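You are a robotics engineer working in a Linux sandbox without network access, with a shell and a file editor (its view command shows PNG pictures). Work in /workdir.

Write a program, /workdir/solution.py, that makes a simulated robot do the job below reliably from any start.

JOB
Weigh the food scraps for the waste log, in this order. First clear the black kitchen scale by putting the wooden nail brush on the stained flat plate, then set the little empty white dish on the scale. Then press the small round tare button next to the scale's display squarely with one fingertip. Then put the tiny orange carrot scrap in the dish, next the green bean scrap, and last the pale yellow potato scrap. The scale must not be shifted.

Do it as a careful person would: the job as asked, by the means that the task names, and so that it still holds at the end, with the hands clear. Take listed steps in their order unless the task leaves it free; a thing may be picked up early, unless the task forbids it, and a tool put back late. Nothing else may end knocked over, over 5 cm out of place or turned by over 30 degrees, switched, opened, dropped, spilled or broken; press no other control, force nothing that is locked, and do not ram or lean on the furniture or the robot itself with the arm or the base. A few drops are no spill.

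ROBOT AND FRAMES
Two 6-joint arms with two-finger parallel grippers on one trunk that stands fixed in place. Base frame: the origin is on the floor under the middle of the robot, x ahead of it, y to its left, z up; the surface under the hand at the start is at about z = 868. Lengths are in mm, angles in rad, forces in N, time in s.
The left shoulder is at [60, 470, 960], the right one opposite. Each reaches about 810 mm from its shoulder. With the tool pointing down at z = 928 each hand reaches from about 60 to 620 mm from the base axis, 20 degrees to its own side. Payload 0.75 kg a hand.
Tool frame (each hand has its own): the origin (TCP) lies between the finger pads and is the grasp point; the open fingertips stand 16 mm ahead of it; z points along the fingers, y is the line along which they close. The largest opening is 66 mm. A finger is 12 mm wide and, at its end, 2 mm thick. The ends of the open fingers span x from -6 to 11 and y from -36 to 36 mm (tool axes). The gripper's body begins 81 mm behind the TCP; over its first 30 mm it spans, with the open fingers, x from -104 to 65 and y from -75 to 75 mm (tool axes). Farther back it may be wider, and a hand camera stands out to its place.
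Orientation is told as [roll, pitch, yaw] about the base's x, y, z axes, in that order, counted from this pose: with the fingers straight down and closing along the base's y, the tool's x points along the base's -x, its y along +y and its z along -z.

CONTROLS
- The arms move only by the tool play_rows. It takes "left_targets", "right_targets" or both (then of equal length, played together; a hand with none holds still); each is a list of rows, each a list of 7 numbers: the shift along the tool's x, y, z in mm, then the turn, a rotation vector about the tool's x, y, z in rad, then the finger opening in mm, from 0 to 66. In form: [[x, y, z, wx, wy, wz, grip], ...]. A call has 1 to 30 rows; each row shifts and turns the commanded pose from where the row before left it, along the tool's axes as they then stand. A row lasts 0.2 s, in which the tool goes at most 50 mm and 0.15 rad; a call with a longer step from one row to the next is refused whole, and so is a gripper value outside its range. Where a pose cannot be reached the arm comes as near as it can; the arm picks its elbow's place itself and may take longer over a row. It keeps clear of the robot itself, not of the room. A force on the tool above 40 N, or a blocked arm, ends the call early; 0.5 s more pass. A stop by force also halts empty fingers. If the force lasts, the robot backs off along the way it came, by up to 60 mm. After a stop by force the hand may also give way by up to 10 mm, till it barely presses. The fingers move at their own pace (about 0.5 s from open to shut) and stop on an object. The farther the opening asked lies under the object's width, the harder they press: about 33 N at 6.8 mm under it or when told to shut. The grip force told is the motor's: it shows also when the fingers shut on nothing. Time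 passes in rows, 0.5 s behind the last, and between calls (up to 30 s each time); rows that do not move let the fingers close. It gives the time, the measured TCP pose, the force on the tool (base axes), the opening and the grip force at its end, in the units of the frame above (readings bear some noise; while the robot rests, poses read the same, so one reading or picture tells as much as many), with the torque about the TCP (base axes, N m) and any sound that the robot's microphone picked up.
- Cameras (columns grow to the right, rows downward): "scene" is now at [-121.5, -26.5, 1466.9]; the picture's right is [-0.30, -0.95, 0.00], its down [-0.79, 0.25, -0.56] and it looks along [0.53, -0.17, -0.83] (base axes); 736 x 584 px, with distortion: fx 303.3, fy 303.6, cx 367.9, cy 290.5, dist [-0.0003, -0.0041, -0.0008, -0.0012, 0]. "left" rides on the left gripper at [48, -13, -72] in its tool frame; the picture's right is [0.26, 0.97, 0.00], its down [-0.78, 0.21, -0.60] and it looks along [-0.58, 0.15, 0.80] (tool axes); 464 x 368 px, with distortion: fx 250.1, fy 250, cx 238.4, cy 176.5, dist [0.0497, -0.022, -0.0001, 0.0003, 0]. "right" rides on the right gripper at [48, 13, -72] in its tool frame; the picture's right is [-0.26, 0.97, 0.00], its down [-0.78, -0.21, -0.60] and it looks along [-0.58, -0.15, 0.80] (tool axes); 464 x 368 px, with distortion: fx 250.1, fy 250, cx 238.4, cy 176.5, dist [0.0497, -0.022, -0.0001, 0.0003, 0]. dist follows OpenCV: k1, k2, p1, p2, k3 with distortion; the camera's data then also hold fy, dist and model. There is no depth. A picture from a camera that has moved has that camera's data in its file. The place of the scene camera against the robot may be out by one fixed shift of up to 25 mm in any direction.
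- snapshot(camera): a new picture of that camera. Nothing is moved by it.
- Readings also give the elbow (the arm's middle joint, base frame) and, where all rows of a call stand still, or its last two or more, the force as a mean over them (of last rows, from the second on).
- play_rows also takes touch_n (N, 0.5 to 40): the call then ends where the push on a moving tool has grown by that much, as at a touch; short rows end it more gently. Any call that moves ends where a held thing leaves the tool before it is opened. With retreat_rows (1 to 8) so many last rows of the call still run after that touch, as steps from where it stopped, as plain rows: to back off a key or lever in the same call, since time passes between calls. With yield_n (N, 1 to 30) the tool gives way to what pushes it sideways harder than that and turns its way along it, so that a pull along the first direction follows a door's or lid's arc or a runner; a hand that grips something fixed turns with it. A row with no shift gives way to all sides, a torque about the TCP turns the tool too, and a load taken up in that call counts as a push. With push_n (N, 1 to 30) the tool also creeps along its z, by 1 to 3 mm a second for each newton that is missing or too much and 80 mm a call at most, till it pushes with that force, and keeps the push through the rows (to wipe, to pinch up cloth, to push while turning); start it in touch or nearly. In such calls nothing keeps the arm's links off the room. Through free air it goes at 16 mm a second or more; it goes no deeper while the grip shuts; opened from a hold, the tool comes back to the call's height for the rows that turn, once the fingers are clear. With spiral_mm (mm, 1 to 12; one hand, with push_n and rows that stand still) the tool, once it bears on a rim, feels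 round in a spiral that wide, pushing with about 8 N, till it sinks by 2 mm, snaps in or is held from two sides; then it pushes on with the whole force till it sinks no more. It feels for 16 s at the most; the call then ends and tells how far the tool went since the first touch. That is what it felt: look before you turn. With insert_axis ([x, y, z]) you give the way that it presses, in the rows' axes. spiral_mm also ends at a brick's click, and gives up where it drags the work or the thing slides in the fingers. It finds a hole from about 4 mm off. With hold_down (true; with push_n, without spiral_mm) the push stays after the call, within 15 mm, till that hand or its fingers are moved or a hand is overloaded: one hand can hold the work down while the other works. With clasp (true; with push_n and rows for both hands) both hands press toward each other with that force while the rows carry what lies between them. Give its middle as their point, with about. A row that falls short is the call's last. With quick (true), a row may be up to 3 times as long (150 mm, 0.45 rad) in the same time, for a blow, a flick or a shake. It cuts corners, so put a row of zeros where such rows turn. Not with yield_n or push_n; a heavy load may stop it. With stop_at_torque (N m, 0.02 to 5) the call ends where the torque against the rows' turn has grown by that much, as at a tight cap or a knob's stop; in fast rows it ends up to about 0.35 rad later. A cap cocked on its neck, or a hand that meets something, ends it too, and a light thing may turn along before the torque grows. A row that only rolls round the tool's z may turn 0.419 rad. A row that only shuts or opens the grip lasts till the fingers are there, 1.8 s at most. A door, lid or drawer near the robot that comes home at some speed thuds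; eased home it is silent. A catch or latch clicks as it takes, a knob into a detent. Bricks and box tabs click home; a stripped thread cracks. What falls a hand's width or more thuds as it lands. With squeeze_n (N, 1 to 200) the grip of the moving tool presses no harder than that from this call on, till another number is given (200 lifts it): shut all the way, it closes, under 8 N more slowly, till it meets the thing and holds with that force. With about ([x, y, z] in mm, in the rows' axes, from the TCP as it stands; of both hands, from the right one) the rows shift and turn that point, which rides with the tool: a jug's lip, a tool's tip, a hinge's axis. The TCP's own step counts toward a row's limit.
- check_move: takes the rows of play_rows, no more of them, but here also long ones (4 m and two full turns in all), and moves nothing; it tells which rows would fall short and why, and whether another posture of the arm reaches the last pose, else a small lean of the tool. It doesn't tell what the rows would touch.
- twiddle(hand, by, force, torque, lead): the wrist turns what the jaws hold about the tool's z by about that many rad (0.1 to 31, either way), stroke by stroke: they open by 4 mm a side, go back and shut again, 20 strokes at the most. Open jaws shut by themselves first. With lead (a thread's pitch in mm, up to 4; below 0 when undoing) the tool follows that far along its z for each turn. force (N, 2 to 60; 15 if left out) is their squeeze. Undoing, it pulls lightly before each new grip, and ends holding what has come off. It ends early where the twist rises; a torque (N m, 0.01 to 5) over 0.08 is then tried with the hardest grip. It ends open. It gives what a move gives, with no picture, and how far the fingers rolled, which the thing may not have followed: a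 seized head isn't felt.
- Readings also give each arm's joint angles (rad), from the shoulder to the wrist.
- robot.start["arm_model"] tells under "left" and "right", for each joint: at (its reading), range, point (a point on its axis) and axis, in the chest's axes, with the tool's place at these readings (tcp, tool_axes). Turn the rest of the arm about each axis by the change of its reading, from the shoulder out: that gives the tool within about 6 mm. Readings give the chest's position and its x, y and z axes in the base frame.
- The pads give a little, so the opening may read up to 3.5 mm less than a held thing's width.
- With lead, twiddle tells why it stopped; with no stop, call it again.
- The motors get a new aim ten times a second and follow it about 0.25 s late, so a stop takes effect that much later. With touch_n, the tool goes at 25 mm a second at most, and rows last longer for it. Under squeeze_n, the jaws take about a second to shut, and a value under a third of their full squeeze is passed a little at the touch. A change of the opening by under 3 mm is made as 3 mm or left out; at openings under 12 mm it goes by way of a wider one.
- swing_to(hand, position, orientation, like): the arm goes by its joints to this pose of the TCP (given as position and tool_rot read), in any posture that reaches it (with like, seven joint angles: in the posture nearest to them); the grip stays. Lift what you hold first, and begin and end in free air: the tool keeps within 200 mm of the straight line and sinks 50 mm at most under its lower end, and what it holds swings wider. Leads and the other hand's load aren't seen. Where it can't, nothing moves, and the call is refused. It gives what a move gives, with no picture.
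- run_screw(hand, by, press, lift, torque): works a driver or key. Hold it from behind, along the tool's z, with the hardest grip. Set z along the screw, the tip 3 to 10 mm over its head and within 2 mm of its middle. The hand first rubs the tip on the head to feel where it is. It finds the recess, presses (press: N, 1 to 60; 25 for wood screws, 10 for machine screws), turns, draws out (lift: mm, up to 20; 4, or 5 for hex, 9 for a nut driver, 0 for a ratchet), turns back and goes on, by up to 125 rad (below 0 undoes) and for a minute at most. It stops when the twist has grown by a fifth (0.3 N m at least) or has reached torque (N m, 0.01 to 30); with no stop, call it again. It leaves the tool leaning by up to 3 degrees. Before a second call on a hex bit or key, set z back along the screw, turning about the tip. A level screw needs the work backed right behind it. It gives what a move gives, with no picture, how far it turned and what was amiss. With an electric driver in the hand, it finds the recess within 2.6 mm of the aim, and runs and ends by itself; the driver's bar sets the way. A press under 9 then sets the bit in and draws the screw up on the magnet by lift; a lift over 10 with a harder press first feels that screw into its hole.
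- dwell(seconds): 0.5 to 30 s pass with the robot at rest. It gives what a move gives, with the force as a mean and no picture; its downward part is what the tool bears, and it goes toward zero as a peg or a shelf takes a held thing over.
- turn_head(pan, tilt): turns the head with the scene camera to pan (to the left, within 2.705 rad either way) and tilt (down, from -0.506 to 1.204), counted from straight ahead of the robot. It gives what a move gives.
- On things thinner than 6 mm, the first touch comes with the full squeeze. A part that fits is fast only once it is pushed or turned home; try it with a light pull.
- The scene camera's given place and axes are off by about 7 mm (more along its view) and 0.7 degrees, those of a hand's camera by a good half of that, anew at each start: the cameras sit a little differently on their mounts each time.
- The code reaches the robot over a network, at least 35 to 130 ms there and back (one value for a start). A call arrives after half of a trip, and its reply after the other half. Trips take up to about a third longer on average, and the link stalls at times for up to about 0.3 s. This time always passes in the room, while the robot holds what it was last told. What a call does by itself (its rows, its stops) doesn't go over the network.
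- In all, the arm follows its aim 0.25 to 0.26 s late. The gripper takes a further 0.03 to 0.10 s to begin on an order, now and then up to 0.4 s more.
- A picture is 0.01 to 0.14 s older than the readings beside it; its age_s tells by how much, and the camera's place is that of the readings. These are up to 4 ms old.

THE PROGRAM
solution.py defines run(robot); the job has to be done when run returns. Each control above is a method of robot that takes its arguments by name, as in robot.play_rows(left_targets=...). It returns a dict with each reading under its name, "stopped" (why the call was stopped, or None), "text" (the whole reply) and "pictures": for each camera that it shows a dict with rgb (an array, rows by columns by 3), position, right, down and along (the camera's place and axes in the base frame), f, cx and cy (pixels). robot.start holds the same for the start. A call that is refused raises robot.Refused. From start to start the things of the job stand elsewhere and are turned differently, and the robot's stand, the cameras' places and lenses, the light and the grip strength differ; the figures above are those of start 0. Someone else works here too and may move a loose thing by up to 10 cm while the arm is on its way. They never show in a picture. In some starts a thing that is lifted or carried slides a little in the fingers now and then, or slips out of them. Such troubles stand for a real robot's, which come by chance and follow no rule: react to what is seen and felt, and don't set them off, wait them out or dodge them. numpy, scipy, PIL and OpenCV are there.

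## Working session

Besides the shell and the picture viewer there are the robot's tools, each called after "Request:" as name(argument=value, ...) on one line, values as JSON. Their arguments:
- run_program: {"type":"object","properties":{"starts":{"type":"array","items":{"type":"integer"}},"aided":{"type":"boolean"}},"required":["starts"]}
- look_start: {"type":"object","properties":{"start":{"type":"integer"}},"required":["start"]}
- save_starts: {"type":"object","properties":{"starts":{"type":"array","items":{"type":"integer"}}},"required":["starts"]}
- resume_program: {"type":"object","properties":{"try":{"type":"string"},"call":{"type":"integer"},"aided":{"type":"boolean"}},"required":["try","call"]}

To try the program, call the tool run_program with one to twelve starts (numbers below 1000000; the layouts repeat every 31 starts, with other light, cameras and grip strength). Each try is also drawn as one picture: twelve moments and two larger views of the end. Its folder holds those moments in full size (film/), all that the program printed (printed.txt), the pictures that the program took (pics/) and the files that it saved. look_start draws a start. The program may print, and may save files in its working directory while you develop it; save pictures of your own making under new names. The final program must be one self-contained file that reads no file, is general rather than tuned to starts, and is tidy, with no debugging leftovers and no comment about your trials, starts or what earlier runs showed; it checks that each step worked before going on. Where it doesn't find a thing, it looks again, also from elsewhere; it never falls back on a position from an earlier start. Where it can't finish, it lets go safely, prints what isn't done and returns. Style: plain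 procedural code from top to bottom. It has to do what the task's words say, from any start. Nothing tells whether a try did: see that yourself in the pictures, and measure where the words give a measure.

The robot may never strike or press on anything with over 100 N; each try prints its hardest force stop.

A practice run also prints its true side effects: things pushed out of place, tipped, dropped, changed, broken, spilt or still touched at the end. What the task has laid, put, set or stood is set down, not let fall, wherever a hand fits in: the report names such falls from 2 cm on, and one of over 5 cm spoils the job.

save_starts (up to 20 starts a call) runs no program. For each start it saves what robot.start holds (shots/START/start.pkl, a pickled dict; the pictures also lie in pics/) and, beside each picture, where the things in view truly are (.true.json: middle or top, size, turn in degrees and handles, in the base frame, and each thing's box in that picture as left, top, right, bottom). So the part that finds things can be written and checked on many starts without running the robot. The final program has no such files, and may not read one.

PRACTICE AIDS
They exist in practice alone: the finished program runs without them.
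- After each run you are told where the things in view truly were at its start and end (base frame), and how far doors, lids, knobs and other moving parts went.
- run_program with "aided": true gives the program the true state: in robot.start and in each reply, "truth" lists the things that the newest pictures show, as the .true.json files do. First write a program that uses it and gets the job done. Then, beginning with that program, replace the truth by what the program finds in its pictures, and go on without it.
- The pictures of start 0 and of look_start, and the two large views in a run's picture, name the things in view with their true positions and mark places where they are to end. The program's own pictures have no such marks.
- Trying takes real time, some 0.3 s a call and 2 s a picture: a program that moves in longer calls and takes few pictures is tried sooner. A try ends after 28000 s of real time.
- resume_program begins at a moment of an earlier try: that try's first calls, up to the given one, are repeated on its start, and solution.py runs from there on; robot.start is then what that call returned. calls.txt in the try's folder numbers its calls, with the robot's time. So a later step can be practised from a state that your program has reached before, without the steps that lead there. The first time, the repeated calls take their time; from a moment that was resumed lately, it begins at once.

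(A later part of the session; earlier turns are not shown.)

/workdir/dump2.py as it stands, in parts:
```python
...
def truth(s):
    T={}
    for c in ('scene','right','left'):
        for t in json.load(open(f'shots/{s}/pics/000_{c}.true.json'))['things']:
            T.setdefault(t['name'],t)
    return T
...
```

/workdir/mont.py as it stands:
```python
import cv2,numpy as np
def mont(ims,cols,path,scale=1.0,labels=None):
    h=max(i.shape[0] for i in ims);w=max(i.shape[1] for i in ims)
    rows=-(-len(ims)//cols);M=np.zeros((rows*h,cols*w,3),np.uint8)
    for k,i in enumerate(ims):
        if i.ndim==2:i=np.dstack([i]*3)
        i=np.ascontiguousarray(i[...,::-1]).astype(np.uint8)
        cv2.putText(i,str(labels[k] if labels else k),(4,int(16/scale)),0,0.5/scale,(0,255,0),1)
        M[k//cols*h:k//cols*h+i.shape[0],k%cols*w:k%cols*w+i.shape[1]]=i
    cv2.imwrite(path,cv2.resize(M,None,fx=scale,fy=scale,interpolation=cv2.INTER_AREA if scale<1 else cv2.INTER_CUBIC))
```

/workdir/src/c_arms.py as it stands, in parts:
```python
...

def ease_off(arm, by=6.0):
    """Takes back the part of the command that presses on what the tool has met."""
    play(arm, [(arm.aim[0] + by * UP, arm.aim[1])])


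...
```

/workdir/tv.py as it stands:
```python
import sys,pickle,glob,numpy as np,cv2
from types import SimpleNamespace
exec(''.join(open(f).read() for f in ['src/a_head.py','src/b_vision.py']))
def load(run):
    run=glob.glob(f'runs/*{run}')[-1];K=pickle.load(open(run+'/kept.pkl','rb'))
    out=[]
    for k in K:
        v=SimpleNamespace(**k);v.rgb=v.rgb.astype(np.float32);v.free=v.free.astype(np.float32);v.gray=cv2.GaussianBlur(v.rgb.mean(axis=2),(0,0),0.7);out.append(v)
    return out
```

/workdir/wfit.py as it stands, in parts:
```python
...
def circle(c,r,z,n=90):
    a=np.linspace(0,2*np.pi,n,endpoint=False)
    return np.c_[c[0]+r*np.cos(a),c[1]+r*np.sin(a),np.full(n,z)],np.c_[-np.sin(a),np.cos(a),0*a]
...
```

Request:
run_program(starts=[1,2,5,7,8,26], aided=true)

```text
start 1: the program ran to its end; ended at 190 s after 94 calls; force stops 0; side effects: none; picture: runs/009_start1/film.png
truly, at the start (base frame, mm): nail brush middle [371.0, -10.0, 903.0], turned -76.0 degrees; used plate middle [600.0, -25.0, 878.0], turned -90.0 degrees; tablet dish middle [412.0, 202.0, 883.0], turned -105.0 degrees; kitchen scale pan top [371.0, -10.0, 886.0], turned -76.0 degrees; kitchen scale tare button middle [284.0, -88.0, 887.0], slid to -0.0 (shut 0.0, open 2.0); carrot scrap middle [515.0, -175.0, 871.0], turned 65.0 degrees; bean scrap middle [327.0, -230.0, 871.0], turned 87.0 degrees; potato scrap middle [479.0, -245.0, 871.0], turned -125.0 degrees; kitchen scale middle [354.0, -14.0, 877.0], turned -76.0 degrees; dial middle [340.0, -305.0, 916.0], turned to 0.0 degrees (shut 0.0, open 355.0); kitchen timer middle [340.0, -305.0, 885.0], turned -90.0 degrees; top bench drawer unit drawer middle [518.0, 100.0, 744.0], slid to 0.0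 (shut 0.0, open 475.0)
truly, at the end (base frame, mm): nail brush middle [371.0, -10.0, 903.0], turned -76.0 degrees; used plate middle [600.0, -25.0, 878.0], turned -90.0 degrees; tablet dish middle [412.0, 202.0, 883.0], turned -105.0 degrees; kitchen scale pan top [371.0, -10.0, 886.0], turned -76.0 degrees; kitchen scale tare button middle [284.0, -88.0, 887.0], slid to -0.0 (shut 0.0, open 2.0); carrot scrap middle [515.0, -175.0, 871.0], turned 65.0 degrees; bean scrap middle [327.0, -230.0, 871.0], turned 87.0 degrees; kitchen scale middle [354.0, -14.0, 877.0], turned -76.0 degrees; dial middle [340.0, -305.0, 916.0], turned to 0.0 degrees (shut 0.0, open 355.0); kitchen timer middle [340.0, -305.0, 885.0], turned -90.0 degrees
truly, parts that move: kitchen scale tare button slides from 0 (shut) to 2 (open) mm: -0 at the start, -0 to -0 on the way, -0 at the end; dial turns from 0 (shut) to 355 (open) degrees: 0 at the start, 0 to 0 on the way, 0 at the end; top bench drawer unit drawer slides from 0 (shut) to 475 (open) mm: 0 at the start, 0 to 0 on the way, 0 at the end; second bench drawer unit drawer slides from 0 (shut) to 475 (open) mm: 0 at the start, 0 to 0 on the way, 0 at the end
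clear_scale(job)
    ~~~~~~~~~~~^^^^^
  File "solution.py", line 943, in clear_scale
    raise Trouble("the brush does not stay on the plate")
<run_path>.Trouble: the brush does not stay on the plate

start 2: the program ran to its end; ended at 168 s after 92 calls; force stops 0; side effects: none; picture: runs/009_start2/film.png
truly, at the start (base frame, mm): nail brush middle [379.0, -49.0, 903.0], turned -101.0 degrees; used plate middle [645.0, -64.0, 878.0], turned -177.0 degrees; tablet dish middle [408.0, 195.0, 883.0], turned -35.0 degrees; kitchen scale pan top [379.0, -49.0, 886.0], turned -101.0 degrees; kitchen scale tare button middle [266.0, -82.0, 887.0], slid to -0.0 (shut 0.0, open 2.0); carrot scrap middle [393.0, -317.0, 871.0], turned -114.0 degrees; bean scrap middle [291.0, -293.0, 871.0], turned 118.0 degrees; potato scrap middle [448.0, -238.0, 871.0], turned -76.0 degrees; kitchen scale middle [361.0, -45.0, 877.0], turned -101.0 degrees; dial middle [290.0, -371.0, 916.0], turned to 0.0 degrees (shut 0.0, open 355.0); kitchen timer middle [290.0, -371.0, 885.0], turned -90.0 degrees; top bench drawer unit drawer middle [468.0, 150.0, 744.0], slid to 0.0 (shut 0.0, open 475.0)
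truly, at the end (base frame, mm): nail brush middle [379.0, -49.0, 903.0], turned -101.0 degrees; used plate middle [645.0, -64.0, 878.0], turned -177.0 degrees; tablet dish middle [408.0, 195.0, 883.0], turned -35.0 degrees; kitchen scale pan top [379.0, -49.0, 886.0], turned -101.0 degrees; kitchen scale tare button middle [266.0, -82.0, 887.0], slid to -0.0 (shut 0.0, open 2.0); carrot scrap middle [393.0, -317.0, 871.0], turned -114.0 degrees; bean scrap middle [291.0, -293.0, 871.0], turned 118.0 degrees; potato scrap middle [448.0, -238.0, 871.0], turned -76.0 degrees; kitchen scale middle [361.0, -45.0, 877.0], turned -101.0 degrees; dial middle [290.0, -371.0, 916.0], turned to 0.0 degrees (shut 0.0, open 355.0); kitchen timer middle [290.0, -371.0, 885.0], turned -90.0 degrees
truly, parts that move: kitchen scale tare button slides from 0 (shut) to 2 (open) mm: -0 at the start, -0 to -0 on the way, -0 at the end; dial turns from 0 (shut) to 355 (open) degrees: 0 at the start, 0 to 0 on the way, 0 at the end; top bench drawer unit drawer slides from 0 (shut) to 475 (open) mm: 0 at the start, 0 to 0 on the way, 0 at the end; second bench drawer unit drawer slides from 0 (shut) to 475 (open) mm: 0 at the start, 0 to 0 on the way, 0 at the end; red stop button slides from 0 (shut) to 4 (open) mm: -0 at the start, -0 to -0 on the way, -0 at the end; green wash button slides from 0 (shut) to 4 (open) mm: -0 at the start, -0 to -0 on the way, -0 at the end; belt switch turns from 0 (shut) to 50 (open) degrees: 0 at the start, 0 to 0 on the way, 0 at the end
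clear_scale(job)
    ~~~~~~~~~~~^^^^^
  File "solution.py", line 943, in clear_scale
    raise Trouble("the brush does not stay on the plate")
<run_path>.Trouble: the brush does not stay on the plate

start 5: the program ran to its end; ended at 242 s after 174 calls; force stops 0; side effects: none; picture: runs/009_start5/film.png
truly, at the start (base frame, mm): nail brush middle [330.0, 20.0, 903.0], turned -84.0 degrees; used plate middle [583.0, 60.0, 878.0], turned 94.0 degrees; tablet dish middle [395.0, 315.0, 883.0], turned 175.0 degrees; kitchen scale pan top [330.0, 20.0, 886.0], turned -84.0 degrees; kitchen scale tare button middle [233.0, -46.0, 887.0], slid to -0.0 (shut 0.0, open 2.0); carrot scrap middle [340.0, -125.0, 871.0], turned -26.0 degrees; bean scrap middle [364.0, -207.0, 871.0], turned -109.0 degrees; potato scrap middle [394.0, -224.0, 871.0], turned -65.0 degrees; kitchen scale middle [312.0, 18.0, 877.0], turned -84.0 degrees; dial middle [290.0, -233.0, 916.0], turned to 0.0 degrees (shut 0.0, open 355.0); kitchen timer middle [290.0, -233.0, 885.0], turned -90.0 degrees; top bench drawer unit drawer middle [468.0, 200.0, 744.0], slid to 0.0 (shut 0.0, open 475.0)
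truly, at the end (base frame, mm): nail brush middle [589.0, 67.0, 891.0], turned -39.0 degrees; used plate middle [583.0, 60.0, 878.0], turned 94.0 degrees; tablet dish middle [344.0, 20.0, 901.0], turned 142.0 degrees; kitchen scale pan top [330.0, 20.0, 886.0], turned -84.0 degrees; kitchen scale tare button middle [233.0, -46.0, 887.0], slid to -0.0 (shut 0.0, open 2.0); bean scrap middle [364.0, -207.0, 871.0], turned -109.0 degrees; potato scrap middle [394.0, -224.0, 871.0], turned -65.0 degrees; kitchen scale middle [312.0, 18.0, 877.0], turned -84.0 degrees; dial middle [290.0, -233.0, 916.0], turned to 0.0 degrees (shut 0.0, open 355.0); kitchen timer middle [290.0, -233.0, 885.0], turned -90.0 degrees
truly, parts that move: kitchen scale tare button slides from 0 (shut) to 2 (open) mm: -0 at the start, -0 to 2 on the way, -0 at the end; dial turns from 0 (shut) to 355 (open) degrees: 0 at the start, 0 to 0 on the way, 0 at the end; top bench drawer unit drawer slides from 0 (shut) to 475 (open) mm: 0 at the start, 0 to 0 on the way, 0 at the end; second bench drawer unit drawer slides from 0 (shut) to 475 (open) mm: 0 at the start, 0 to 0 on the way, 0 at the end; red stop button slides from 0 (shut) to 4 (open) mm: -0 at the start, -0 to -0 on the way, -0 at the end; green wash button slides from 0 (shut) to 4 (open) mm: -0 at the start, -0 to -0 on the way, -0 at the end; belt switch turns from 0 (shut) to 50 (open) degrees: 0 at the start, 0 to 0 on the way, 0 at the end; left bench cupboard door turns from 0 (shut) to 108 (open) degrees: 0 at the start, 0 to 0 on the way, 0 at the end

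start 7: the program ran to its end; ended at 302 s after 235 calls; force stops 0; side effects: none; picture: runs/009_start7/film.png
truly, at the start (base frame, mm): nail brush middle [398.0, -182.0, 903.0], turned -93.0 degrees; used plate middle [644.0, -120.0, 878.0], turned -168.0 degrees; tablet dish middle [396.0, 121.0, 883.0], turned 25.0 degrees; kitchen scale pan top [398.0, -182.0, 886.0], turned -93.0 degrees; kitchen scale tare button middle [292.0, -232.0, 887.0], slid to -0.0 (shut 0.0, open 2.0); carrot scrap middle [399.0, -346.0, 871.0], turned -143.0 degrees; bean scrap middle [494.0, -379.0, 871.0], turned -128.0 degrees; potato scrap middle [496.0, -506.0, 871.0], turned 162.0 degrees; kitchen scale middle [380.0, -181.0, 877.0], turned -93.0 degrees; dial middle [340.0, -439.0, 916.0], turned to 0.0 degrees (shut 0.0, open 355.0); kitchen timer middle [340.0, -439.0, 885.0], turned -90.0 degrees
truly, at the end (base frame, mm): nail brush middle [650.0, -121.0, 891.0], turned -148.0 degrees; used plate middle [643.0, -121.0, 878.0], turned -167.0 degrees; tablet dish middle [402.0, -189.0, 901.0], turned 4.0 degrees; kitchen scale pan top [398.0, -182.0, 886.0], turned -93.0 degrees; kitchen scale tare button middle [292.0, -232.0, 887.0], slid to -0.0 (shut 0.0, open 2.0); carrot scrap middle [406.0, -193.0, 897.0], turned -145.0 degrees; bean scrap middle [494.0, -379.0, 871.0], turned -128.0 degrees; potato scrap middle [496.0, -506.0, 871.0], turned 162.0 degrees; kitchen scale middle [380.0, -181.0, 877.0], turned -93.0 degrees; dial middle [340.0, -439.0, 916.0], turned to 0.0 degrees (shut 0.0, open 355.0); kitchen timer middle [340.0, -439.0, 885.0], turned -90.0 degrees
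truly, parts that move: kitchen scale tare button slides from 0 (shut) to 2 (open) mm: -0 at the start, -0 to 2 on the way, -0 at the end; dial turns from 0 (shut) to 355 (open) degrees: 0 at the start, 0 to 0 on the way, 0 at the end; top bench drawer unit drawer slides from 0 (shut) to 475 (open) mm: 0 at the start, 0 to 0 on the way, 0 at the end; second bench drawer unit drawer slides from 0 (shut) to 475 (open) mm: 0 at the start, 0 to 0 on the way, 0 at the end; red stop button slides from 0 (shut) to 4 (open) mm: -0 at the start, -0 to -0 on the way, -0 at the end; green wash button slides from 0 (shut) to 4 (open) mm: -0 at the start, -0 to -0 on the way, -0 at the end; third bench drawer unit drawer slides from 0 (shut) to 475 (open) mm: 0 at the start, 0 to 0 on the way, 0 at the end; left bench cupboard door turns from 0 (shut) to 108 (open) degrees: 0 at the start, 0 to 0 on the way, 0 at the end
~~~~~~~~~~^^^^^^^^^^^
  File "solution.py", line 1261, in weigh_scrap
    raise Trouble(f"the {kind} scrap does not get into the dish")
<run_path>.Trouble: the carrot scrap does not get into the dish

start 8: the program ran to its end; ended at 246 s after 174 calls; force stops 0; side effects: none; picture: runs/009_start8/film.png
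truly, at the start (base frame, mm): nail brush middle [366.0, 48.0, 903.0], turned -91.0 degrees; used plate middle [600.0, 66.0, 878.0], turned -90.0 degrees; tablet dish middle [463.0, 270.0, 883.0], turned -61.0 degrees; kitchen scale pan top [366.0, 48.0, 886.0], turned -91.0 degrees; kitchen scale tare button middle [261.0, -5.0, 887.0], slid to -0.0 (shut 0.0, open 2.0); carrot scrap middle [271.0, -61.0, 871.0], turned 161.0 degrees; bean scrap middle [429.0, -194.0, 871.0], turned -40.0 degrees; potato scrap middle [454.0, -287.0, 871.0], turned 106.0 degrees; kitchen scale middle [348.0, 48.0, 877.0], turned -91.0 degrees; dial middle [340.0, -214.0, 916.0], turned to 0.0 degrees (shut 0.0, open 355.0); kitchen timer middle [340.0, -214.0, 885.0], turned -90.0 degrees; top bench drawer unit drawer middle [518.0, 200.0, 744.0], slid to 0.0 (shut 0.0, open 475.0)
truly, at the end (base frame, mm): nail brush middle [603.0, 69.0, 891.0], turned -35.0 degrees; used plate middle [600.0, 66.0, 878.0], turned -90.0 degrees; tablet dish middle [368.0, 46.0, 901.0], turned -84.0 degrees; kitchen scale pan top [366.0, 48.0, 886.0], turned -91.0 degrees; kitchen scale tare button middle [261.0, -5.0, 887.0], slid to -0.0 (shut 0.0, open 2.0); carrot scrap middle [370.0, 54.0, 897.0], turned 130.0 degrees; bean scrap middle [429.0, -194.0, 871.0], turned -40.0 degrees; potato scrap middle [454.0, -287.0, 871.0], turned 106.0 degrees; kitchen scale middle [348.0, 48.0, 877.0], turned -91.0 degrees; dial middle [340.0, -214.0, 916.0], turned to 0.0 degrees (shut 0.0, open 355.0); kitchen timer middle [340.0, -214.0, 885.0], turned -90.0 degrees
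truly, parts that move: kitchen scale tare button slides from 0 (shut) to 2 (open) mm: -0 at the start, -0 to 2 on the way, -0 at the end; dial turns from 0 (shut) to 355 (open) degrees: 0 at the start, 0 to 0 on the way, 0 at the end; top bench drawer unit drawer slides from 0 (shut) to 475 (open) mm: 0 at the start, 0 to 0 on the way, 0 at the end; second bench drawer unit drawer slides from 0 (shut) to 475 (open) mm: 0 at the start, 0 to 0 on the way, 0 at the end; red stop button slides from 0 (shut) to 4 (open) mm: -0 at the start, -0 to -0 on the way, -0 at the end; green wash button slides from 0 (shut) to 4 (open) mm: -0 at the start, -0 to -0 on the way, -0 at the end; belt switch turns from 0 (shut) to 50 (open) degrees: 0 at the start, 0 to 0 on the way, 0 at the end; third bench drawer unit drawer slides from 0 (shut) to 475 (open) mm: 0 at the start, 0 to 0 on the way, 0 at the end

start 26: the program ran to its end; ended at 296 s after 235 calls; force stops 0; side effects: none; picture: runs/009_start26/film.png
truly, at the start (base frame, mm): nail brush middle [398.0, 209.0, 903.0], turned -90.0 degrees; used plate middle [632.0, 244.0, 878.0], turned -94.0 degrees; tablet dish middle [398.0, 389.0, 883.0], turned -13.0 degrees; kitchen scale pan top [398.0, 209.0, 886.0], turned -90.0 degrees; kitchen scale tare button middle [294.0, 154.0, 887.0], slid to -0.0 (shut 0.0, open 2.0); carrot scrap middle [378.0, 101.0, 871.0], turned 131.0 degrees; bean scrap middle [447.0, -83.0, 871.0], turned 39.0 degrees; potato scrap middle [454.0, -26.0, 871.0], turned 154.0 degrees; kitchen scale middle [380.0, 209.0, 877.0], turned -90.0 degrees; dial middle [340.0, -71.0, 916.0], turned to 0.0 degrees (shut 0.0, open 355.0); kitchen timer middle [340.0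, -71.0, 885.0], turned -90.0 degrees; top bench drawer unit drawer middle [518.0, 350.0, 744.0], slid to 0.0 (shut 0.0, open 475.0)
truly, at the end (base frame, mm): nail brush middle [636.0, 244.0, 891.0], turned -23.0 degrees; used plate middle [632.0, 244.0, 878.0], turned -94.0 degrees; tablet dish middle [393.0, 210.0, 901.0], turned -33.0 degrees; kitchen scale pan top [398.0, 209.0, 886.0], turned -90.0 degrees; kitchen scale tare button middle [294.0, 154.0, 887.0], slid to -0.0 (shut 0.0, open 2.0); carrot scrap middle [397.0, 211.0, 897.0], turned 157.0 degrees; bean scrap middle [447.0, -83.0, 871.0], turned 39.0 degrees; kitchen scale middle [380.0, 209.0, 877.0], turned -90.0 degrees
truly, parts that move: kitchen scale tare button slides from 0 (shut) to 2 (open) mm: -0 at the start, -0 to 2 on the way, -0 at the end; dial turns from 0 (shut) to 355 (open) degrees: 0 at the start, 0 to 0 on the way, 0 at the end; top bench drawer unit drawer slides from 0 (shut) to 475 (open) mm: 0 at the start, 0 to 0 on the way, 0 at the end; second bench drawer unit drawer slides from 0 (shut) to 475 (open) mm: 0 at the start, 0 to 0 on the way, 0 at the end; red stop button slides from 0 (shut) to 4 (open) mm: -0 at the start, -0 to -0 on the way, -0 at the end; green wash button slides from 0 (shut) to 4 (open) mm: -0 at the start, -0 to -0 on the way, -0 at the end; belt switch turns from 0 (shut) to 50 (open) degrees: 0 at the start, 0 to 0 on the way, 0 at the end; main switch turns from 0 (shut) to 90 (open) degrees: 0 at the start, 0 to 0 on the way, 0 at the end
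```

```bash
cd /workdir && for s in 1 2; do grep -E '^0 ' runs/009_start$s/log.txt | cut -c3-200 | head -12; done; grep -hE 'dish (grip|held)' runs/009*/log.txt | cut -c3-200; cat > jl.py <<'E'
import pickle,glob,sys,numpy as np
import matplotlib;matplotlib.use('Agg');import matplotlib.pyplot as plt
fig,ax=plt.subplots(6,2,figsize=(17,15))
for ri,run in enumerate(sorted(glob.glob('runs/%s*'%sys.argv[1]))):
    R=pickle.load(open(run+'/rec.pkl','rb'))
    for hi,h in enumerate(('left','right')):
        r=[x for x in R if x['hand']==h]
        dq=np.array([b['q']-a['q'] for a,b in zip(r,r[1:])])*1000;lag=np.array([b['cmd']-b['q'] for b in r[1:]])*1000
        free=np.array([b['opening']>1 and b['fn'][0]!='ease_off' for b in r[1:]])
        for j in range(6):
            ax[j,hi].plot(np.arcsinh(dq[free,j]/1.0),lag[free,j],'.',color='C%d'%ri,ms=5);ax[j,hi].grid(True);ax[j,hi].set_title(f'{h} j{j}')
plt.tight_layout();plt.savefig('v/b.png',dpi=80)
E
python3 jl.py 009
```

```text
#4 9s scale [369.8  -9. ] 14.40 0.49 0.97 
#7 14s mount left 0.92 [-3.2 -3.5  2.1] [ 0.4 -0.5 -0.1] 
#9 17s adopt left q 1.00 share 0.71 lean [ 3.2 -1.   0. ] shift [14.8 -2.7  1.3] vs truth [-0.9 -7.7  1.3] dyaw 15.16 
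#12 26s mount right 1.00 [ 1.4  3.7 -2.1] [ 0.3 -0.3  0.5] 
#14 29s adopt right q 1.00 share 0.63 lean [-3.3  1.6  0. ] shift [19.8  4.8  0.1] vs truth [ 4.  -0.1  0.1] dyaw 11.62 
#17 34s plate e[6.5 2.3] brush e[9.9 2. ] 
#17 34s brush plan right [104.6  40. ] 8 5.90 
#20 42s brush seen (e[11.5  9.6] 99.97 1.99) 
#22 44s brush seen None 
#28 56s plate e[6.7 2.3] brush e[9.9 2.2] 
#28 56s brush plan right [104.4  40. ] 8 5.71 
#31 64s brush seen (e[11.4  9.5] 99.87 2.01) 
#4 9s scale [376.8 -36.8] -10.90 -1.86 0.83 
#7 14s mount left 1.00 [-0.1  2.3 -1.9] [-0.4 -0.4 -0.1] 
#9 17s adopt left q 1.00 share 0.90 lean [-3.6 -1.4  0. ] shift [7.4 2.  5.2] vs truth [-8.4 -6.2  5.2] dyaw -8.07 
#12 25s mount right 1.00 [ 0.5  6.7 -3.8] [ 0.  -0.4 -0.3] 
#14 28s adopt right q 1.00 share 0.67 lean [-0.  -1.4  0. ] shift [18.8  6.9  4.1] vs truth [ 3.  -1.2  4.1] dyaw -8.09 
#17 33s plate e[4.  3.1] brush e[4.9 1. ] 
#17 33s brush plan right [78.1 40. ] 14 0.48 
#20 40s brush seen (e[5.4 2.3] 82.11 0.96) 
#22 42s brush seen None 
#28 52s plate e[3. 3.] brush e[5.2 1.3] 
#28 52s brush plan right [77.9 40. ] 14 1.34 
#31 59s brush seen (e[5.3 1.9] 82.05 0.91) 
#68 102s dish grip 8.40 
#70 105s dish held ([3.4 1.6] [ 0.6 -0.9  0. ] 0.11 0.20 0.82) 8.40 [399.0, 391.0, 922.0] tilt 2 z [904.0, 941.0] 
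#72 109s dish held ([-1.6  0.9] [0.2 2.5 0. ] 5.36 0.22 0.77) 8.40 [392.0, 209.0, 921.0] tilt 1 z [904.0, 937.0] 
#80 115s dish held ([-0.9 -0.2] [ 0.9 -0.4  0. ] 1.35 0.28 1.00) 8.40 [392.0, 206.0, 908.0] tilt 4 z [887.0, 929.0] 
#71 115s dish grip 8.80 
#73 118s dish held None 10.50 [391.0, 312.0, 909.0] tilt 10 z [881.0, 937.0] 
#76 125s dish held None 10.50 [337.0, 21.0, 912.0] tilt 9 z [884.0, 940.0] 
#89 135s dish held ([ 3.2 -4.1] [-2.6 -0.3  0. ] 3.23 0.14 0.57) 8.40 [340.0, 24.0, 904.0] tilt 5 z [882.0, 927.0] 
#68 105s dish grip 7.00 
#70 107s dish held ([-2.5  4.5] [ 0.1 -2.   0. ] 3.43 0.13 0.57) 7.00 [391.0, 123.0, 908.0] tilt 4 z [888.0, 928.0] 
#73 115s dish held None 7.00 [402.0, -186.0, 933.0] tilt 8 z [909.0, 957.0] 
#85 125s dish held None 7.00 [405.0, -191.0, 906.0] tilt 8 z [882.0, 929.0] 
#63 102s dish grip 8.00 
#65 105s dish held ([5.8 0.5] [ 1.3 -1.9  0. ] -0.98 0.24 0.88) 8.00 [468.0, 267.0, 921.0] tilt 4 z [901.0, 941.0] 
#68 112s dish held ([ 2.9 -1.3] [0.7 0.8 0. ] 2.42 0.16 0.56) 8.00 [365.0, 46.0, 924.0] tilt 2 z [907.0, 942.0] 
#87 128s dish held ([2.1 0.7] [0.1 0.2 0. ] -3.89 0.20 0.67) 8.00 [367.0, 47.0, 901.0] tilt 0 z [886.0, 916.0] Traceback (most recent call last):
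  File "/workdir/jl.py", line 2, in <module>
    import matplotlib;matplotlib.use('Agg');import matplotlib.pyplot as plt
    ^^^^^^^^^^^^^^^^^
ModuleNotFoundError: No module named 'matplotlib'
```

```bash
cd /workdir && cat > jl.py <<'E'
import pickle,glob,sys,numpy as np,cv2
W,H=800,250
M=np.full((6*H,2*W,3),255,np.uint8)
cols=[(255,0,0),(0,150,0),(0,0,255),(200,150,0),(200,0,200),(0,150,200),(0,0,0),(120,120,120)]*3
for j in range(6):
  for hi in range(2):
    for v in range(-30,31,10):
        y=int(j*H+H/2-v*3.6);cv2.line(M,(hi*W+20,y),(hi*W+W-20,y),(210,210,210) if v else (0,0,0));cv2.putText(M,str(v),(hi*W,y),0,.35,(0,0,0))
    for v in (-1000,-100,-10,-1,0,1,10,100,1000):
        x=int(hi*W+W/2+np.arcsinh(v)*46);cv2.line(M,(x,j*H+10),(x,j*H+H-10),(210,210,210));cv2.putText(M,str(v),(x,j*H+H-2),0,.35,(0,0,0))
for ri,run in enumerate(sorted(glob.glob('runs/%s*'%sys.argv[1]))):
    R=pickle.load(open(run+'/rec.pkl','rb'))
    for hi,h in enumerate(('left','right')):
        r=[x for x in R if x['hand']==h]
        for a,b in zip(r,r[1:]):
            if b['opening']<1 or b['fn'][0]=='ease_off':continue
            for j in range(6):
                cv2.circle(M,(int(hi*W+W/2+np.arcsinh((b['q']-a['q'])[j]*1000)*46),int(j*H+H/2-np.clip((b['cmd']-b['q'])[j]*3600,-120,120))),2,cols[ri],-1)
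cv2.imwrite('v/b.png',M)
E
python3 jl.py 009; python3 - <<'E'
import sys;sys.path.insert(0,'/workdir')
import os;os.chdir('/workdir')
from tv import *
from mont import mont
ims=[];lab=[]
for r in ('009_start1','009_start2','008_start26','009_start5'):
    K=load(r);k=[v for v in K if v.fn=='take_brush'][:3]
    ims+=[v.rgb for v in k];lab+=[r]*len(k)
mont(ims,3,'v/a.png',1,lab)
E
```

```text
(no output)
```

View /workdir/v/b.png

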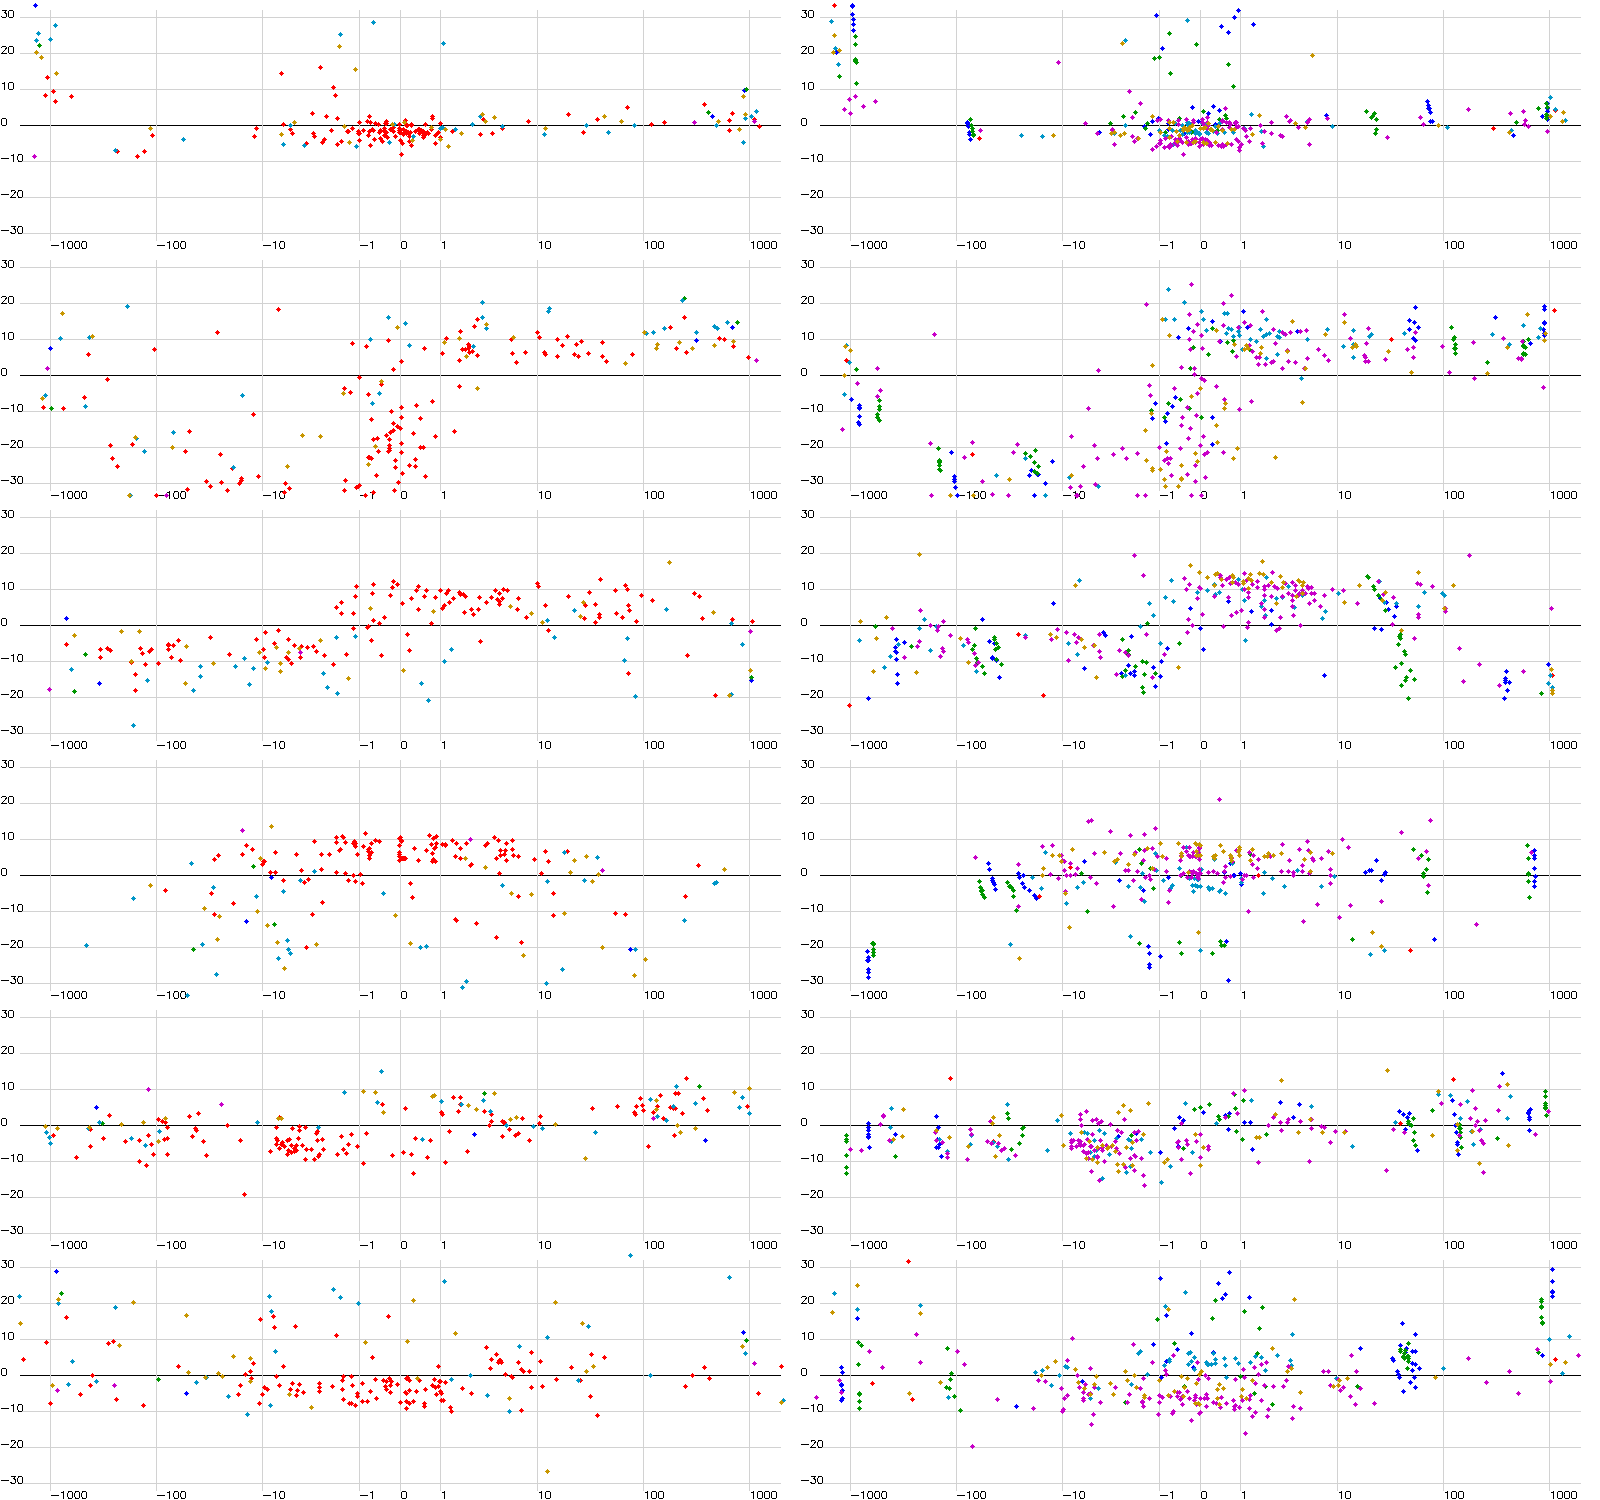

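View /workdir/v/a.png

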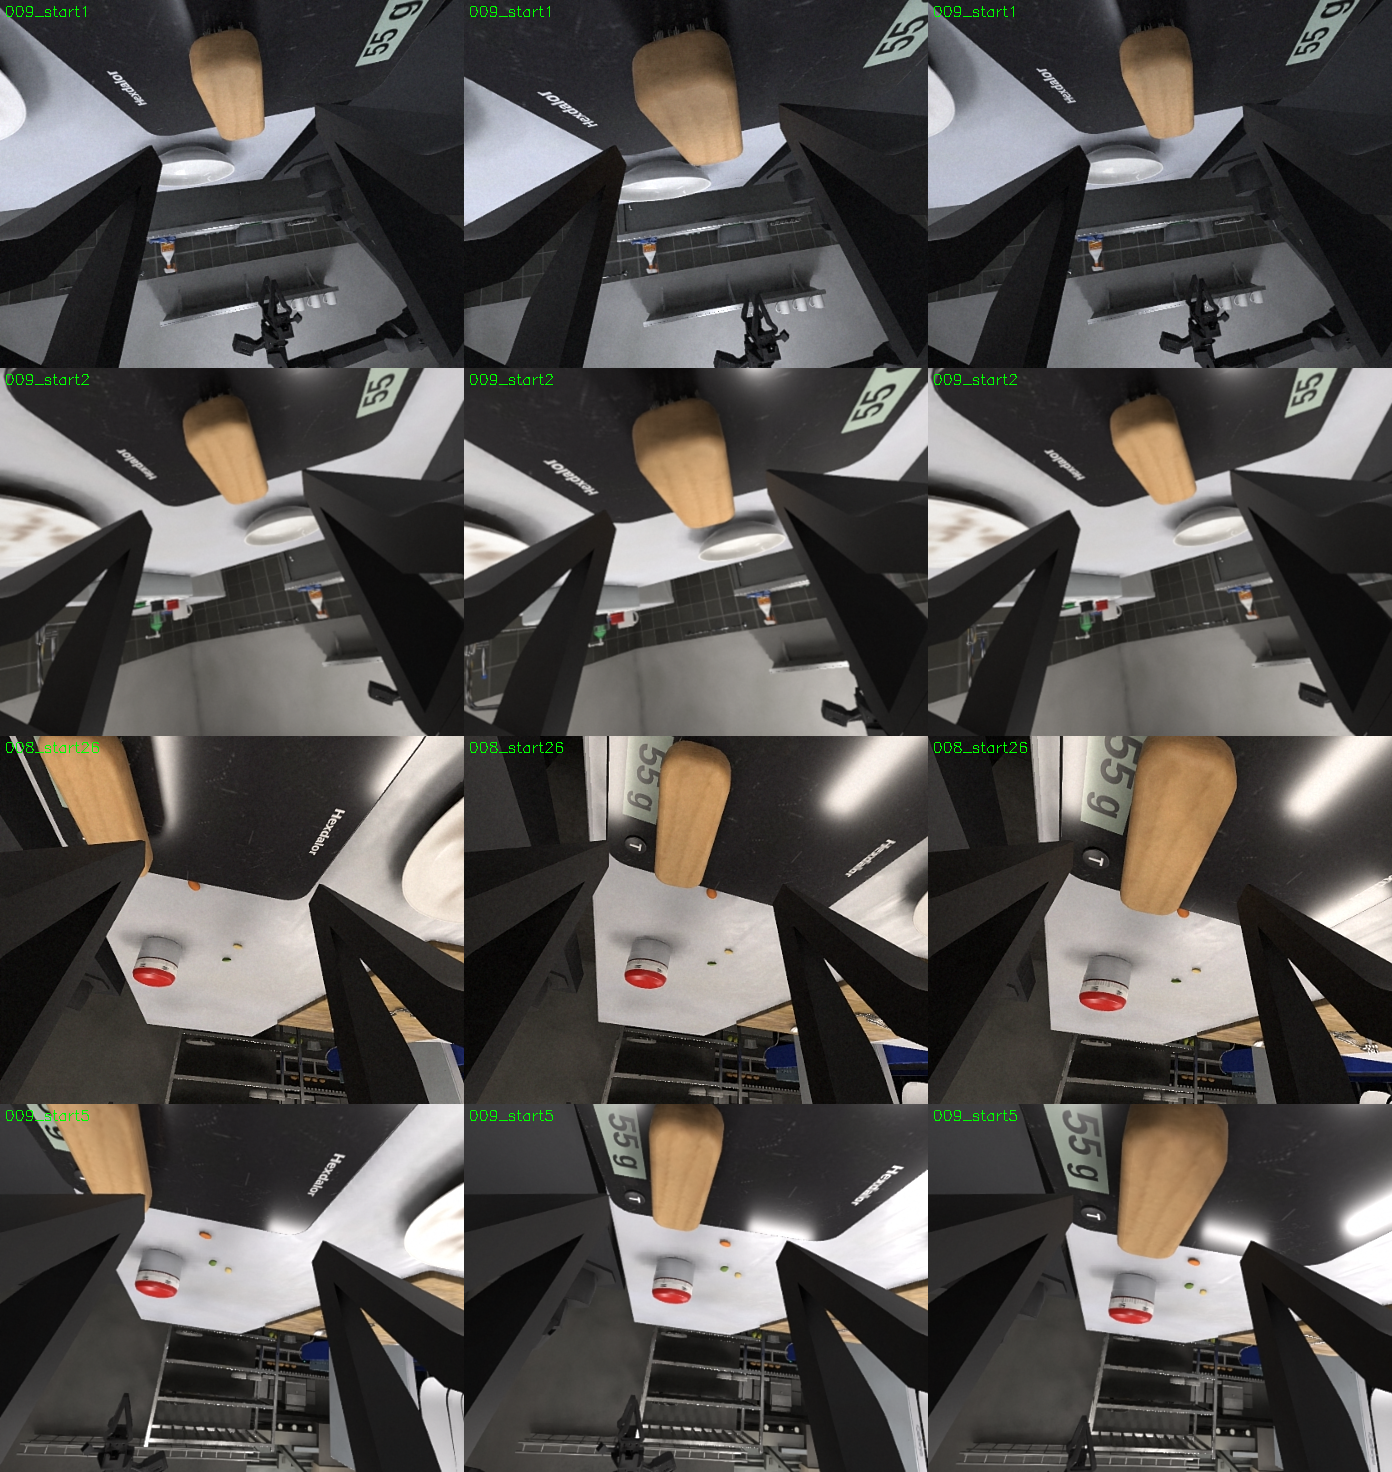

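```bash
cd /workdir && for s in 5 7; do sed -n '/dish plan/,/button score/p' runs/009_start$s/log.txt | grep -v ' pic ' | cut -c3-170 | head -48; echo; done; python3 - <<'E'
from tv import *
from mont import mont
ims=[];lab=[]
for r in ('009_start5','009_start7','009_start8','009_start26'):
    K=load(r);k=[v for v in K if v.fn=='take_dish'][-1:]+[v for v in K if v.fn=='dish_hold']
    ims+=[v.rgb for v in k];lab+=[r+' '+str(v.truth['tablet dish']['centre'])+str(v.truth['tablet dish']['tilt']) for v in k]
mont(ims,4,'v/a.png',1,lab)
E
```

```text
#56 92s dish plan left -25.46 195.96 
#57 94s play left 3 [ 257.3  517.9 1126.3] [-0.6  1.6 -3.3] [6.1, 1.9, 2.6] 33.90  
#58 98s play left 19 [275.9 343.5 983. ] [-2.1 -0.9  4.2] [0.2, 1.5, 9.2] 33.90  
#58 98s moved left [267.6 348.5 991.3] err [-3.  -0.4 -1.1] [-0.4  0.2  0.1] tries 1 
#59 98s dish seen (e[-1.2 -0.1] 0.50) 
#59 98s adopt left q 1.00 share 0.50 lean [-0.6  1.2  0. ] shift [-9.2  5.5 -0.9] vs truth [-3.8 -0.8 -0.9] dyaw -0.10 
#60 102s play left 12 [321.2 356.5 926.7] [-1.7 -2.7  4.6] [0.4, -2.2, 10.3] 33.90  
#61 103s play left 3 [326.  357.3 929. ] [-5.7 -1.4 -0.9] [-11.0, 2.8, -4.8] 33.90  
#62 105s play left 5 [328.4 353.4 944. ] [-5.6  0.5 -7.8] [1.9, -0.1, -9.3] 33.90  
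#63 106s play left 5 [321.8 357.9 926.6] [-1.4 -2.4  4.7] [-0.3, -1.9, 8.4] 33.90  
#64 108s play left 3 [325.  354.9 929.1] [-5.   0.6 -1.5] [-9.3, 5.5, -3.5] 33.90  
#64 108s moved left [314.  360.5 931.3] err [-3.1  0.5 -4.6] [-0.2  0.7  0.4] tries 5 
#65 108s dish seen (e[-6.9 -4.6] 0.26) 
#65 108s adopt left q 0.74 share 0.26 lean [-1.   1.2  0. ] shift [-9.2  5.5 -0.7] vs truth [-3.8 -0.8 -0.7] dyaw -4.67 
#66 110s play left 7 [338.7 339.8 897.9] [-2.4 -2.3  2.3] [-1.1, -1.3, 6.6] 33.90  
#67 112s play left 4 [333.8 344.5 891.4] [-0.3 -3.6  5.1] [1.8, -1.6, 7.5] 33.90  
#68 113s play left 3 [338.8 343.4 895.4] [-5.1 -1.4  0.1] [-10.7, 6.8, -2.5] 33.90  
#69 114s play left 3 [340.8 342.4 897.6] [-4.9 -1.4 -0.2] [-12.2, 4.5, -1.9] 33.90  
#69 114s moved left [326.9 347.2 897. ] err [-0.2 -0.7 -0.3] [-0.2  0.5  0.1] tries 4 
#71 115s play left 3 [340.8 342.4 897.6] [-4.1 -0.9 -0. ] [-4.6, 4.2, 2.5] 8.80  
#71 115s dish grip 8.80 
#72 118s play left 10 [339.  340.2 946.2] [ -6.2   0.7 -10.3] [0.7, -2.3, -14.4] 10.50  
#72 118s moved left [327.5 347.  936.9] err [-3.9 -0.6 -1.7] [-0.6  0.4 -0.2] tries 1 
#73 118s dish held None 10.50 [391.0, 312.0, 909.0] tilt 10 z [881.0, 937.0] 
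#74 124s play left 27 [300.8  72.1 935.7] [-2.3  4.4 -0.5] [-6.6, 12.5, -1.5] 10.50  
#75 125s play left 3 [304.1  69.7 938.6] [-4.1  2.5 -0.3] [-7.3, 10.1, -0.5] 10.50  
#75 125s moved left [291.8  80.  936.9] err [-1.  -2.3  0.7] [-0.2 -0.1 -0.1] tries 2 
#76 125s dish held None 10.50 [337.0, 21.0, 912.0] tilt 9 z [884.0, 940.0] 
#78 128s play left 7 [303.   78.6 918.3] [-1.9 -1.9  5.3] [0.1, -3.3, 5.8] 9.40  
#78 128s moved left [291.8  80.  924.9] err [ 0.1  2.2 -2. ] [0.1 0.2 0.4] tries 1 
#79 128s play left 1 [303.   78.6 916.8] [-2.  -1.8  5.7] [2.0, -2.7, 6.1] 9.40  
#80 129s play left 1 [303.   78.6 915.3] [-1.7 -2.1  5.4] [1.1, -3.2, 6.2] 9.10  
#81 130s play left 1 [303.   78.6 913.8] [-2.  -1.5  5.5] [0.8, -3.6, 4.3] 9.10  
#82 131s play left 1 [303.   78.6 912.3] [-1.9 -1.7  5.7] [1.2, -2.2, 4.7] 9.10  
#83 131s play left 1 [303.   78.6 910.8] [-1.5 -1.8  5.7] [1.8, -2.4, 7.3] 8.80  
#84 132s play left 1 [303.   78.6 909.3] [-1.5 -1.8  7. ] [0.4, -2.4, 6.1] 8.80  
#85 133s play left 1 [303.   78.6 907.8] [-1.3 -2.   7.1] [1.4, -1.7, 7.4] 8.40  
#86 134s play left 1 [303.   78.6 906.3] [-1.  -2.4  8.3] [-1.0, 0.4, 6.6] 8.40  
#87 134s play left 1 [303.   78.6 904.8] [-1.1 -2.3  9.6] [-2.8, 2.4, 6.0] 8.40  
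#87 134s touch left [292.7  81.8 913.7] steps [1.1 1.8 1.4 1.3 1.5 0.2 1.4 0.3 0.2] push [5.8 6.1 6.2 4.3 4.7 7.3 6.1 7.4 6.6 6. ] 
#88 135s play left 1 [303.   78.6 910.8] [-1.4 -1.5  3.2] [-3.5, 4.7, -0.2] 8.40  
#89 135s dish held ([ 3.2 -4.1] [-2.6 -0.3  0. ] 3.23 0.14 0.57) 8.40 [340.0, 24.0, 904.0] tilt 5 z [882.0, 927.0] 
#90 138s play left 3 [303.   78.6 910.8] [-1.5 -1.4  3.2] [0.1, -1.4, -1.1] 22.40  
#91 140s play left 9 [284.4 100.1 966.7] [ 0.4 -1.8 -5.8] [7.9, -13.8, -2.1] 22.40  
#91 140s moved left [277.8 103.6 961.3] err [-2.2  0.2 -1.2] [0.1 0.1 0. ] tries 1 
#92 142s play left 5 [ 284.8   97.9 1029.9] [ -1.5   1.2 -12.5] [1.4, 1.3, -10.3] 22.40  
#92 142s moved left [ 275.6  103.8 1018. ] err [-1.5  0.8 -1.3] [ 0.   0.2 -0.1] tries 1 
#93 146s play left 17 [ 261.9  518.8 1120.3] [-3.7  0.4 -3.3] [-8.2, -3.7, -12.9] 22.40  

#52 78s dish plan right 60.86 55.67 
#53 80s play right 3 [ 256.3 -517.6 1123.8] [ 1.6  0.4 -0.9] [6.0, -1.2, 3.0] 34.00  
#54 86s play right 25 [313.4  30.8 985.5] [ 0.7 -1.8 -3.1] [-7.3, -14.8, -1.8] 34.00  
#54 86s moved right [318.3  33.5 991.3] err [ 1.1  1.3 -4.8] [-0.7 -0.3  0.3] tries 1 
#55 86s dish seen (e[-2.2  3.1] 0.50) 
#55 86s adopt right q 0.98 share 0.50 lean [1.8 1.3 0. ] shift [ 5.4  5.9 -2.3] vs truth [ 1.  -4.4 -2.3] dyaw 0.10 
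#56 89s play right 12 [357.3  54.9 931.3] [-1.5 -1.9 -3.5] [-9.9, -13.9, 0.6] 34.00  
#57 91s play right 4 [354.7  52.3 941.9] [  0.5   0.  -14.6] [5.5, 11.0, 0.5] 34.00  
#58 92s play right 3 [354.4  53.2 948.2] [  1.   -0.6 -20.6] [7.5, 12.3, -2.3] 34.00  
#59 93s play right 3 [354.1  53.5 954.2] [  0.8   0.3 -22.2] [11.3, 19.1, -1.2] 34.00  
#60 94s play right 3 [353.   50.7 954.1] [  1.3   0.8 -23.3] [8.9, 14.9, -3.2] 34.00  
#60 94s moved right [360.3  59.2 931.3] err [-0.6 -1.8 -2.8] [-0.6  0.2 -0.3] tries 5 
#61 94s dish seen (e[-4.9  2.8] 0.30) 
#61 94s adopt right q 0.77 share 0.30 lean [2.5 1.1 0. ] shift [ 5.4  5.9 -3.6] vs truth [ 1.  -4.4 -3.6] dyaw 0.01 
#62 98s play right 11 [362.4  73.6 898.1] [ 0.3 -2.8 -2.2] [-8.4, -17.7, 0.5] 34.00  
#63 99s play right 4 [360.8  71.7 909.5] [  2.2  -0.9 -13.2] [6.7, 11.2, 0.3] 34.00  
#64 100s play right 3 [362.4  70.6 913.8] [ -0.2  -1.5 -19.8] [8.4, 18.2, -1.6] 34.00  
#65 102s play right 5 [365.8  75.6 928. ] [ -1.3  -3.4 -29.1] [2.9, 5.5, -6.2] 34.00  
#66 103s play right 4 [359.6  71.9 924.5] [  1.9  -1.2 -24.8] [9.2, 17.3, -4.0] 34.00  
#66 103s moved right [367.6  76.9 897. ] err [-0.7 -0.3 -0.9] [-0.2  0.2 -0.2] tries 5 
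#68 105s play right 3 [359.6  71.9 924.5] [  0.2  -1.4 -25.1] [6.0, 11.1, -0.3] 7.00  
#68 105s dish grip 7.00 
#69 107s play right 7 [360.4  72.1 954.1] [ -0.7  -3.7 -33.9] [0.3, 1.7, -10.7] 7.00  
#69 107s moved right [365.2  76.4 935.8] err [ -0.1  -2.1 -19.2] [-2.1  0.8 -0.2] tries 1 
#70 107s dish held ([-2.5  4.5] [ 0.1 -2.   0. ] 3.43 0.13 0.57) 7.00 [391.0, 123.0, 908.0] tilt 4 z [888.0, 928.0] 
#71 114s play right 29 [ 345.1 -224.3  947.9] [-0.7  1.9 -9.2] [10.2, 10.4, -4.2] 7.00  
#72 115s play right 4 [ 349.8 -221.7  957.9] [ -4.   -0.9 -13. ] [1.1, 2.3, -12.5] 7.00  
#72 115s moved right [ 350.9 -216.4  939.8] err [ 0.2 -0.4  1.5] [ 0.  -0.2 -0.2] tries 2 
#73 115s dish held None 7.00 [402.0, -186.0, 933.0] tilt 8 z [909.0, 957.0] 
#75 118s play right 9 [ 346.9 -226.6  925.4] [0.1 0.4 2.7] [-0.4, 0.9, 5.5] 7.00  
#75 118s moved right [ 350.9 -216.4  927.8] err [ 1.4 -4.  -3.3] [-0.5  0.1 -0.5] tries 1 
#76 119s play right 1 [ 346.9 -226.6  923.9] [-0.1  0.1  2.5] [-1.5, -1.3, 5.1] 7.00  
#77 120s play right 1 [ 346.9 -226.6  922.4] [-0.2 -0.2  2.1] [1.3, 1.1, 5.3] 7.00  
#78 120s play right 1 [ 346.9 -226.6  920.9] [0.2 0.4 1.8] [-0.8, 0.6, 6.3] 7.00  
#79 121s play right 1 [ 346.9 -226.6  919.4] [ 0.6 -0.3  2.5] [0.6, 0.4, 5.9] 7.00  
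#80 122s play right 1 [ 346.9 -226.6  917.9] [ 0.3 -0.7  2.3] [-0.4, 0.7, 5.6] 7.00  
#81 123s play right 1 [ 346.9 -226.6  916.4] [ 0.5 -1.   1.6] [-0.7, -0.8, 5.3] 7.00  
#82 124s play right 1 [ 346.9 -226.6  914.9] [ 0.8 -0.6  2.8] [0.0, -0.9, 5.7] 7.00  
#83 124s play right 1 [ 346.9 -226.6  913.4] [1.1 0.2 4.1] [-0.6, -0.6, 6.2] 7.00  
#83 124s touch right [ 353.4 -220.5  913.9] steps [1.7 1.9 1.8 0.8 1.7 2.2 0.3 0.2] push [5.5 5.1 5.3 6.3 5.9 5.6 5.3 5.7 6.2] 
#84 125s play right 1 [ 346.9 -226.6  919.4] [ 0.3 -0.  -2.2] [0.0, -1.5, -3.4] 7.00  
#85 125s dish held None 7.00 [405.0, -191.0, 906.0] tilt 8 z [882.0, 929.0] 
#86 127s play right 3 [ 346.9 -226.6  919.4] [-0.3 -1.4 -2.7] [1.2, -1.2, -0.1] 22.00  
#87 130s play right 9 [ 325.7 -239.2  974.2] [-1.2 -1.7 -9.6] [2.7, 1.7, -9.4] 22.00  
#87 130s moved right [ 330.4 -235.4  961.2] err [-0.5  0.4 -0.2] [-0.1 -0.2 -0.2] tries 1 
#88 131s play right 5 [ 324.6 -240.6 1031.2] [-0.  -0.2 -9.7] [1.1, 3.0, -8.5] 22.00  
#88 131s moved right [ 329.9 -235.  1018. ] err [ 0.1  0.1 -0.1] [0.  0.  0.3] tries 1 
#89 136s play right 18 [ 262.  -518.7 1120.4] [-1.8  2.4 -0.4] [-7.0, 3.2, -9.6] 22.00  
```

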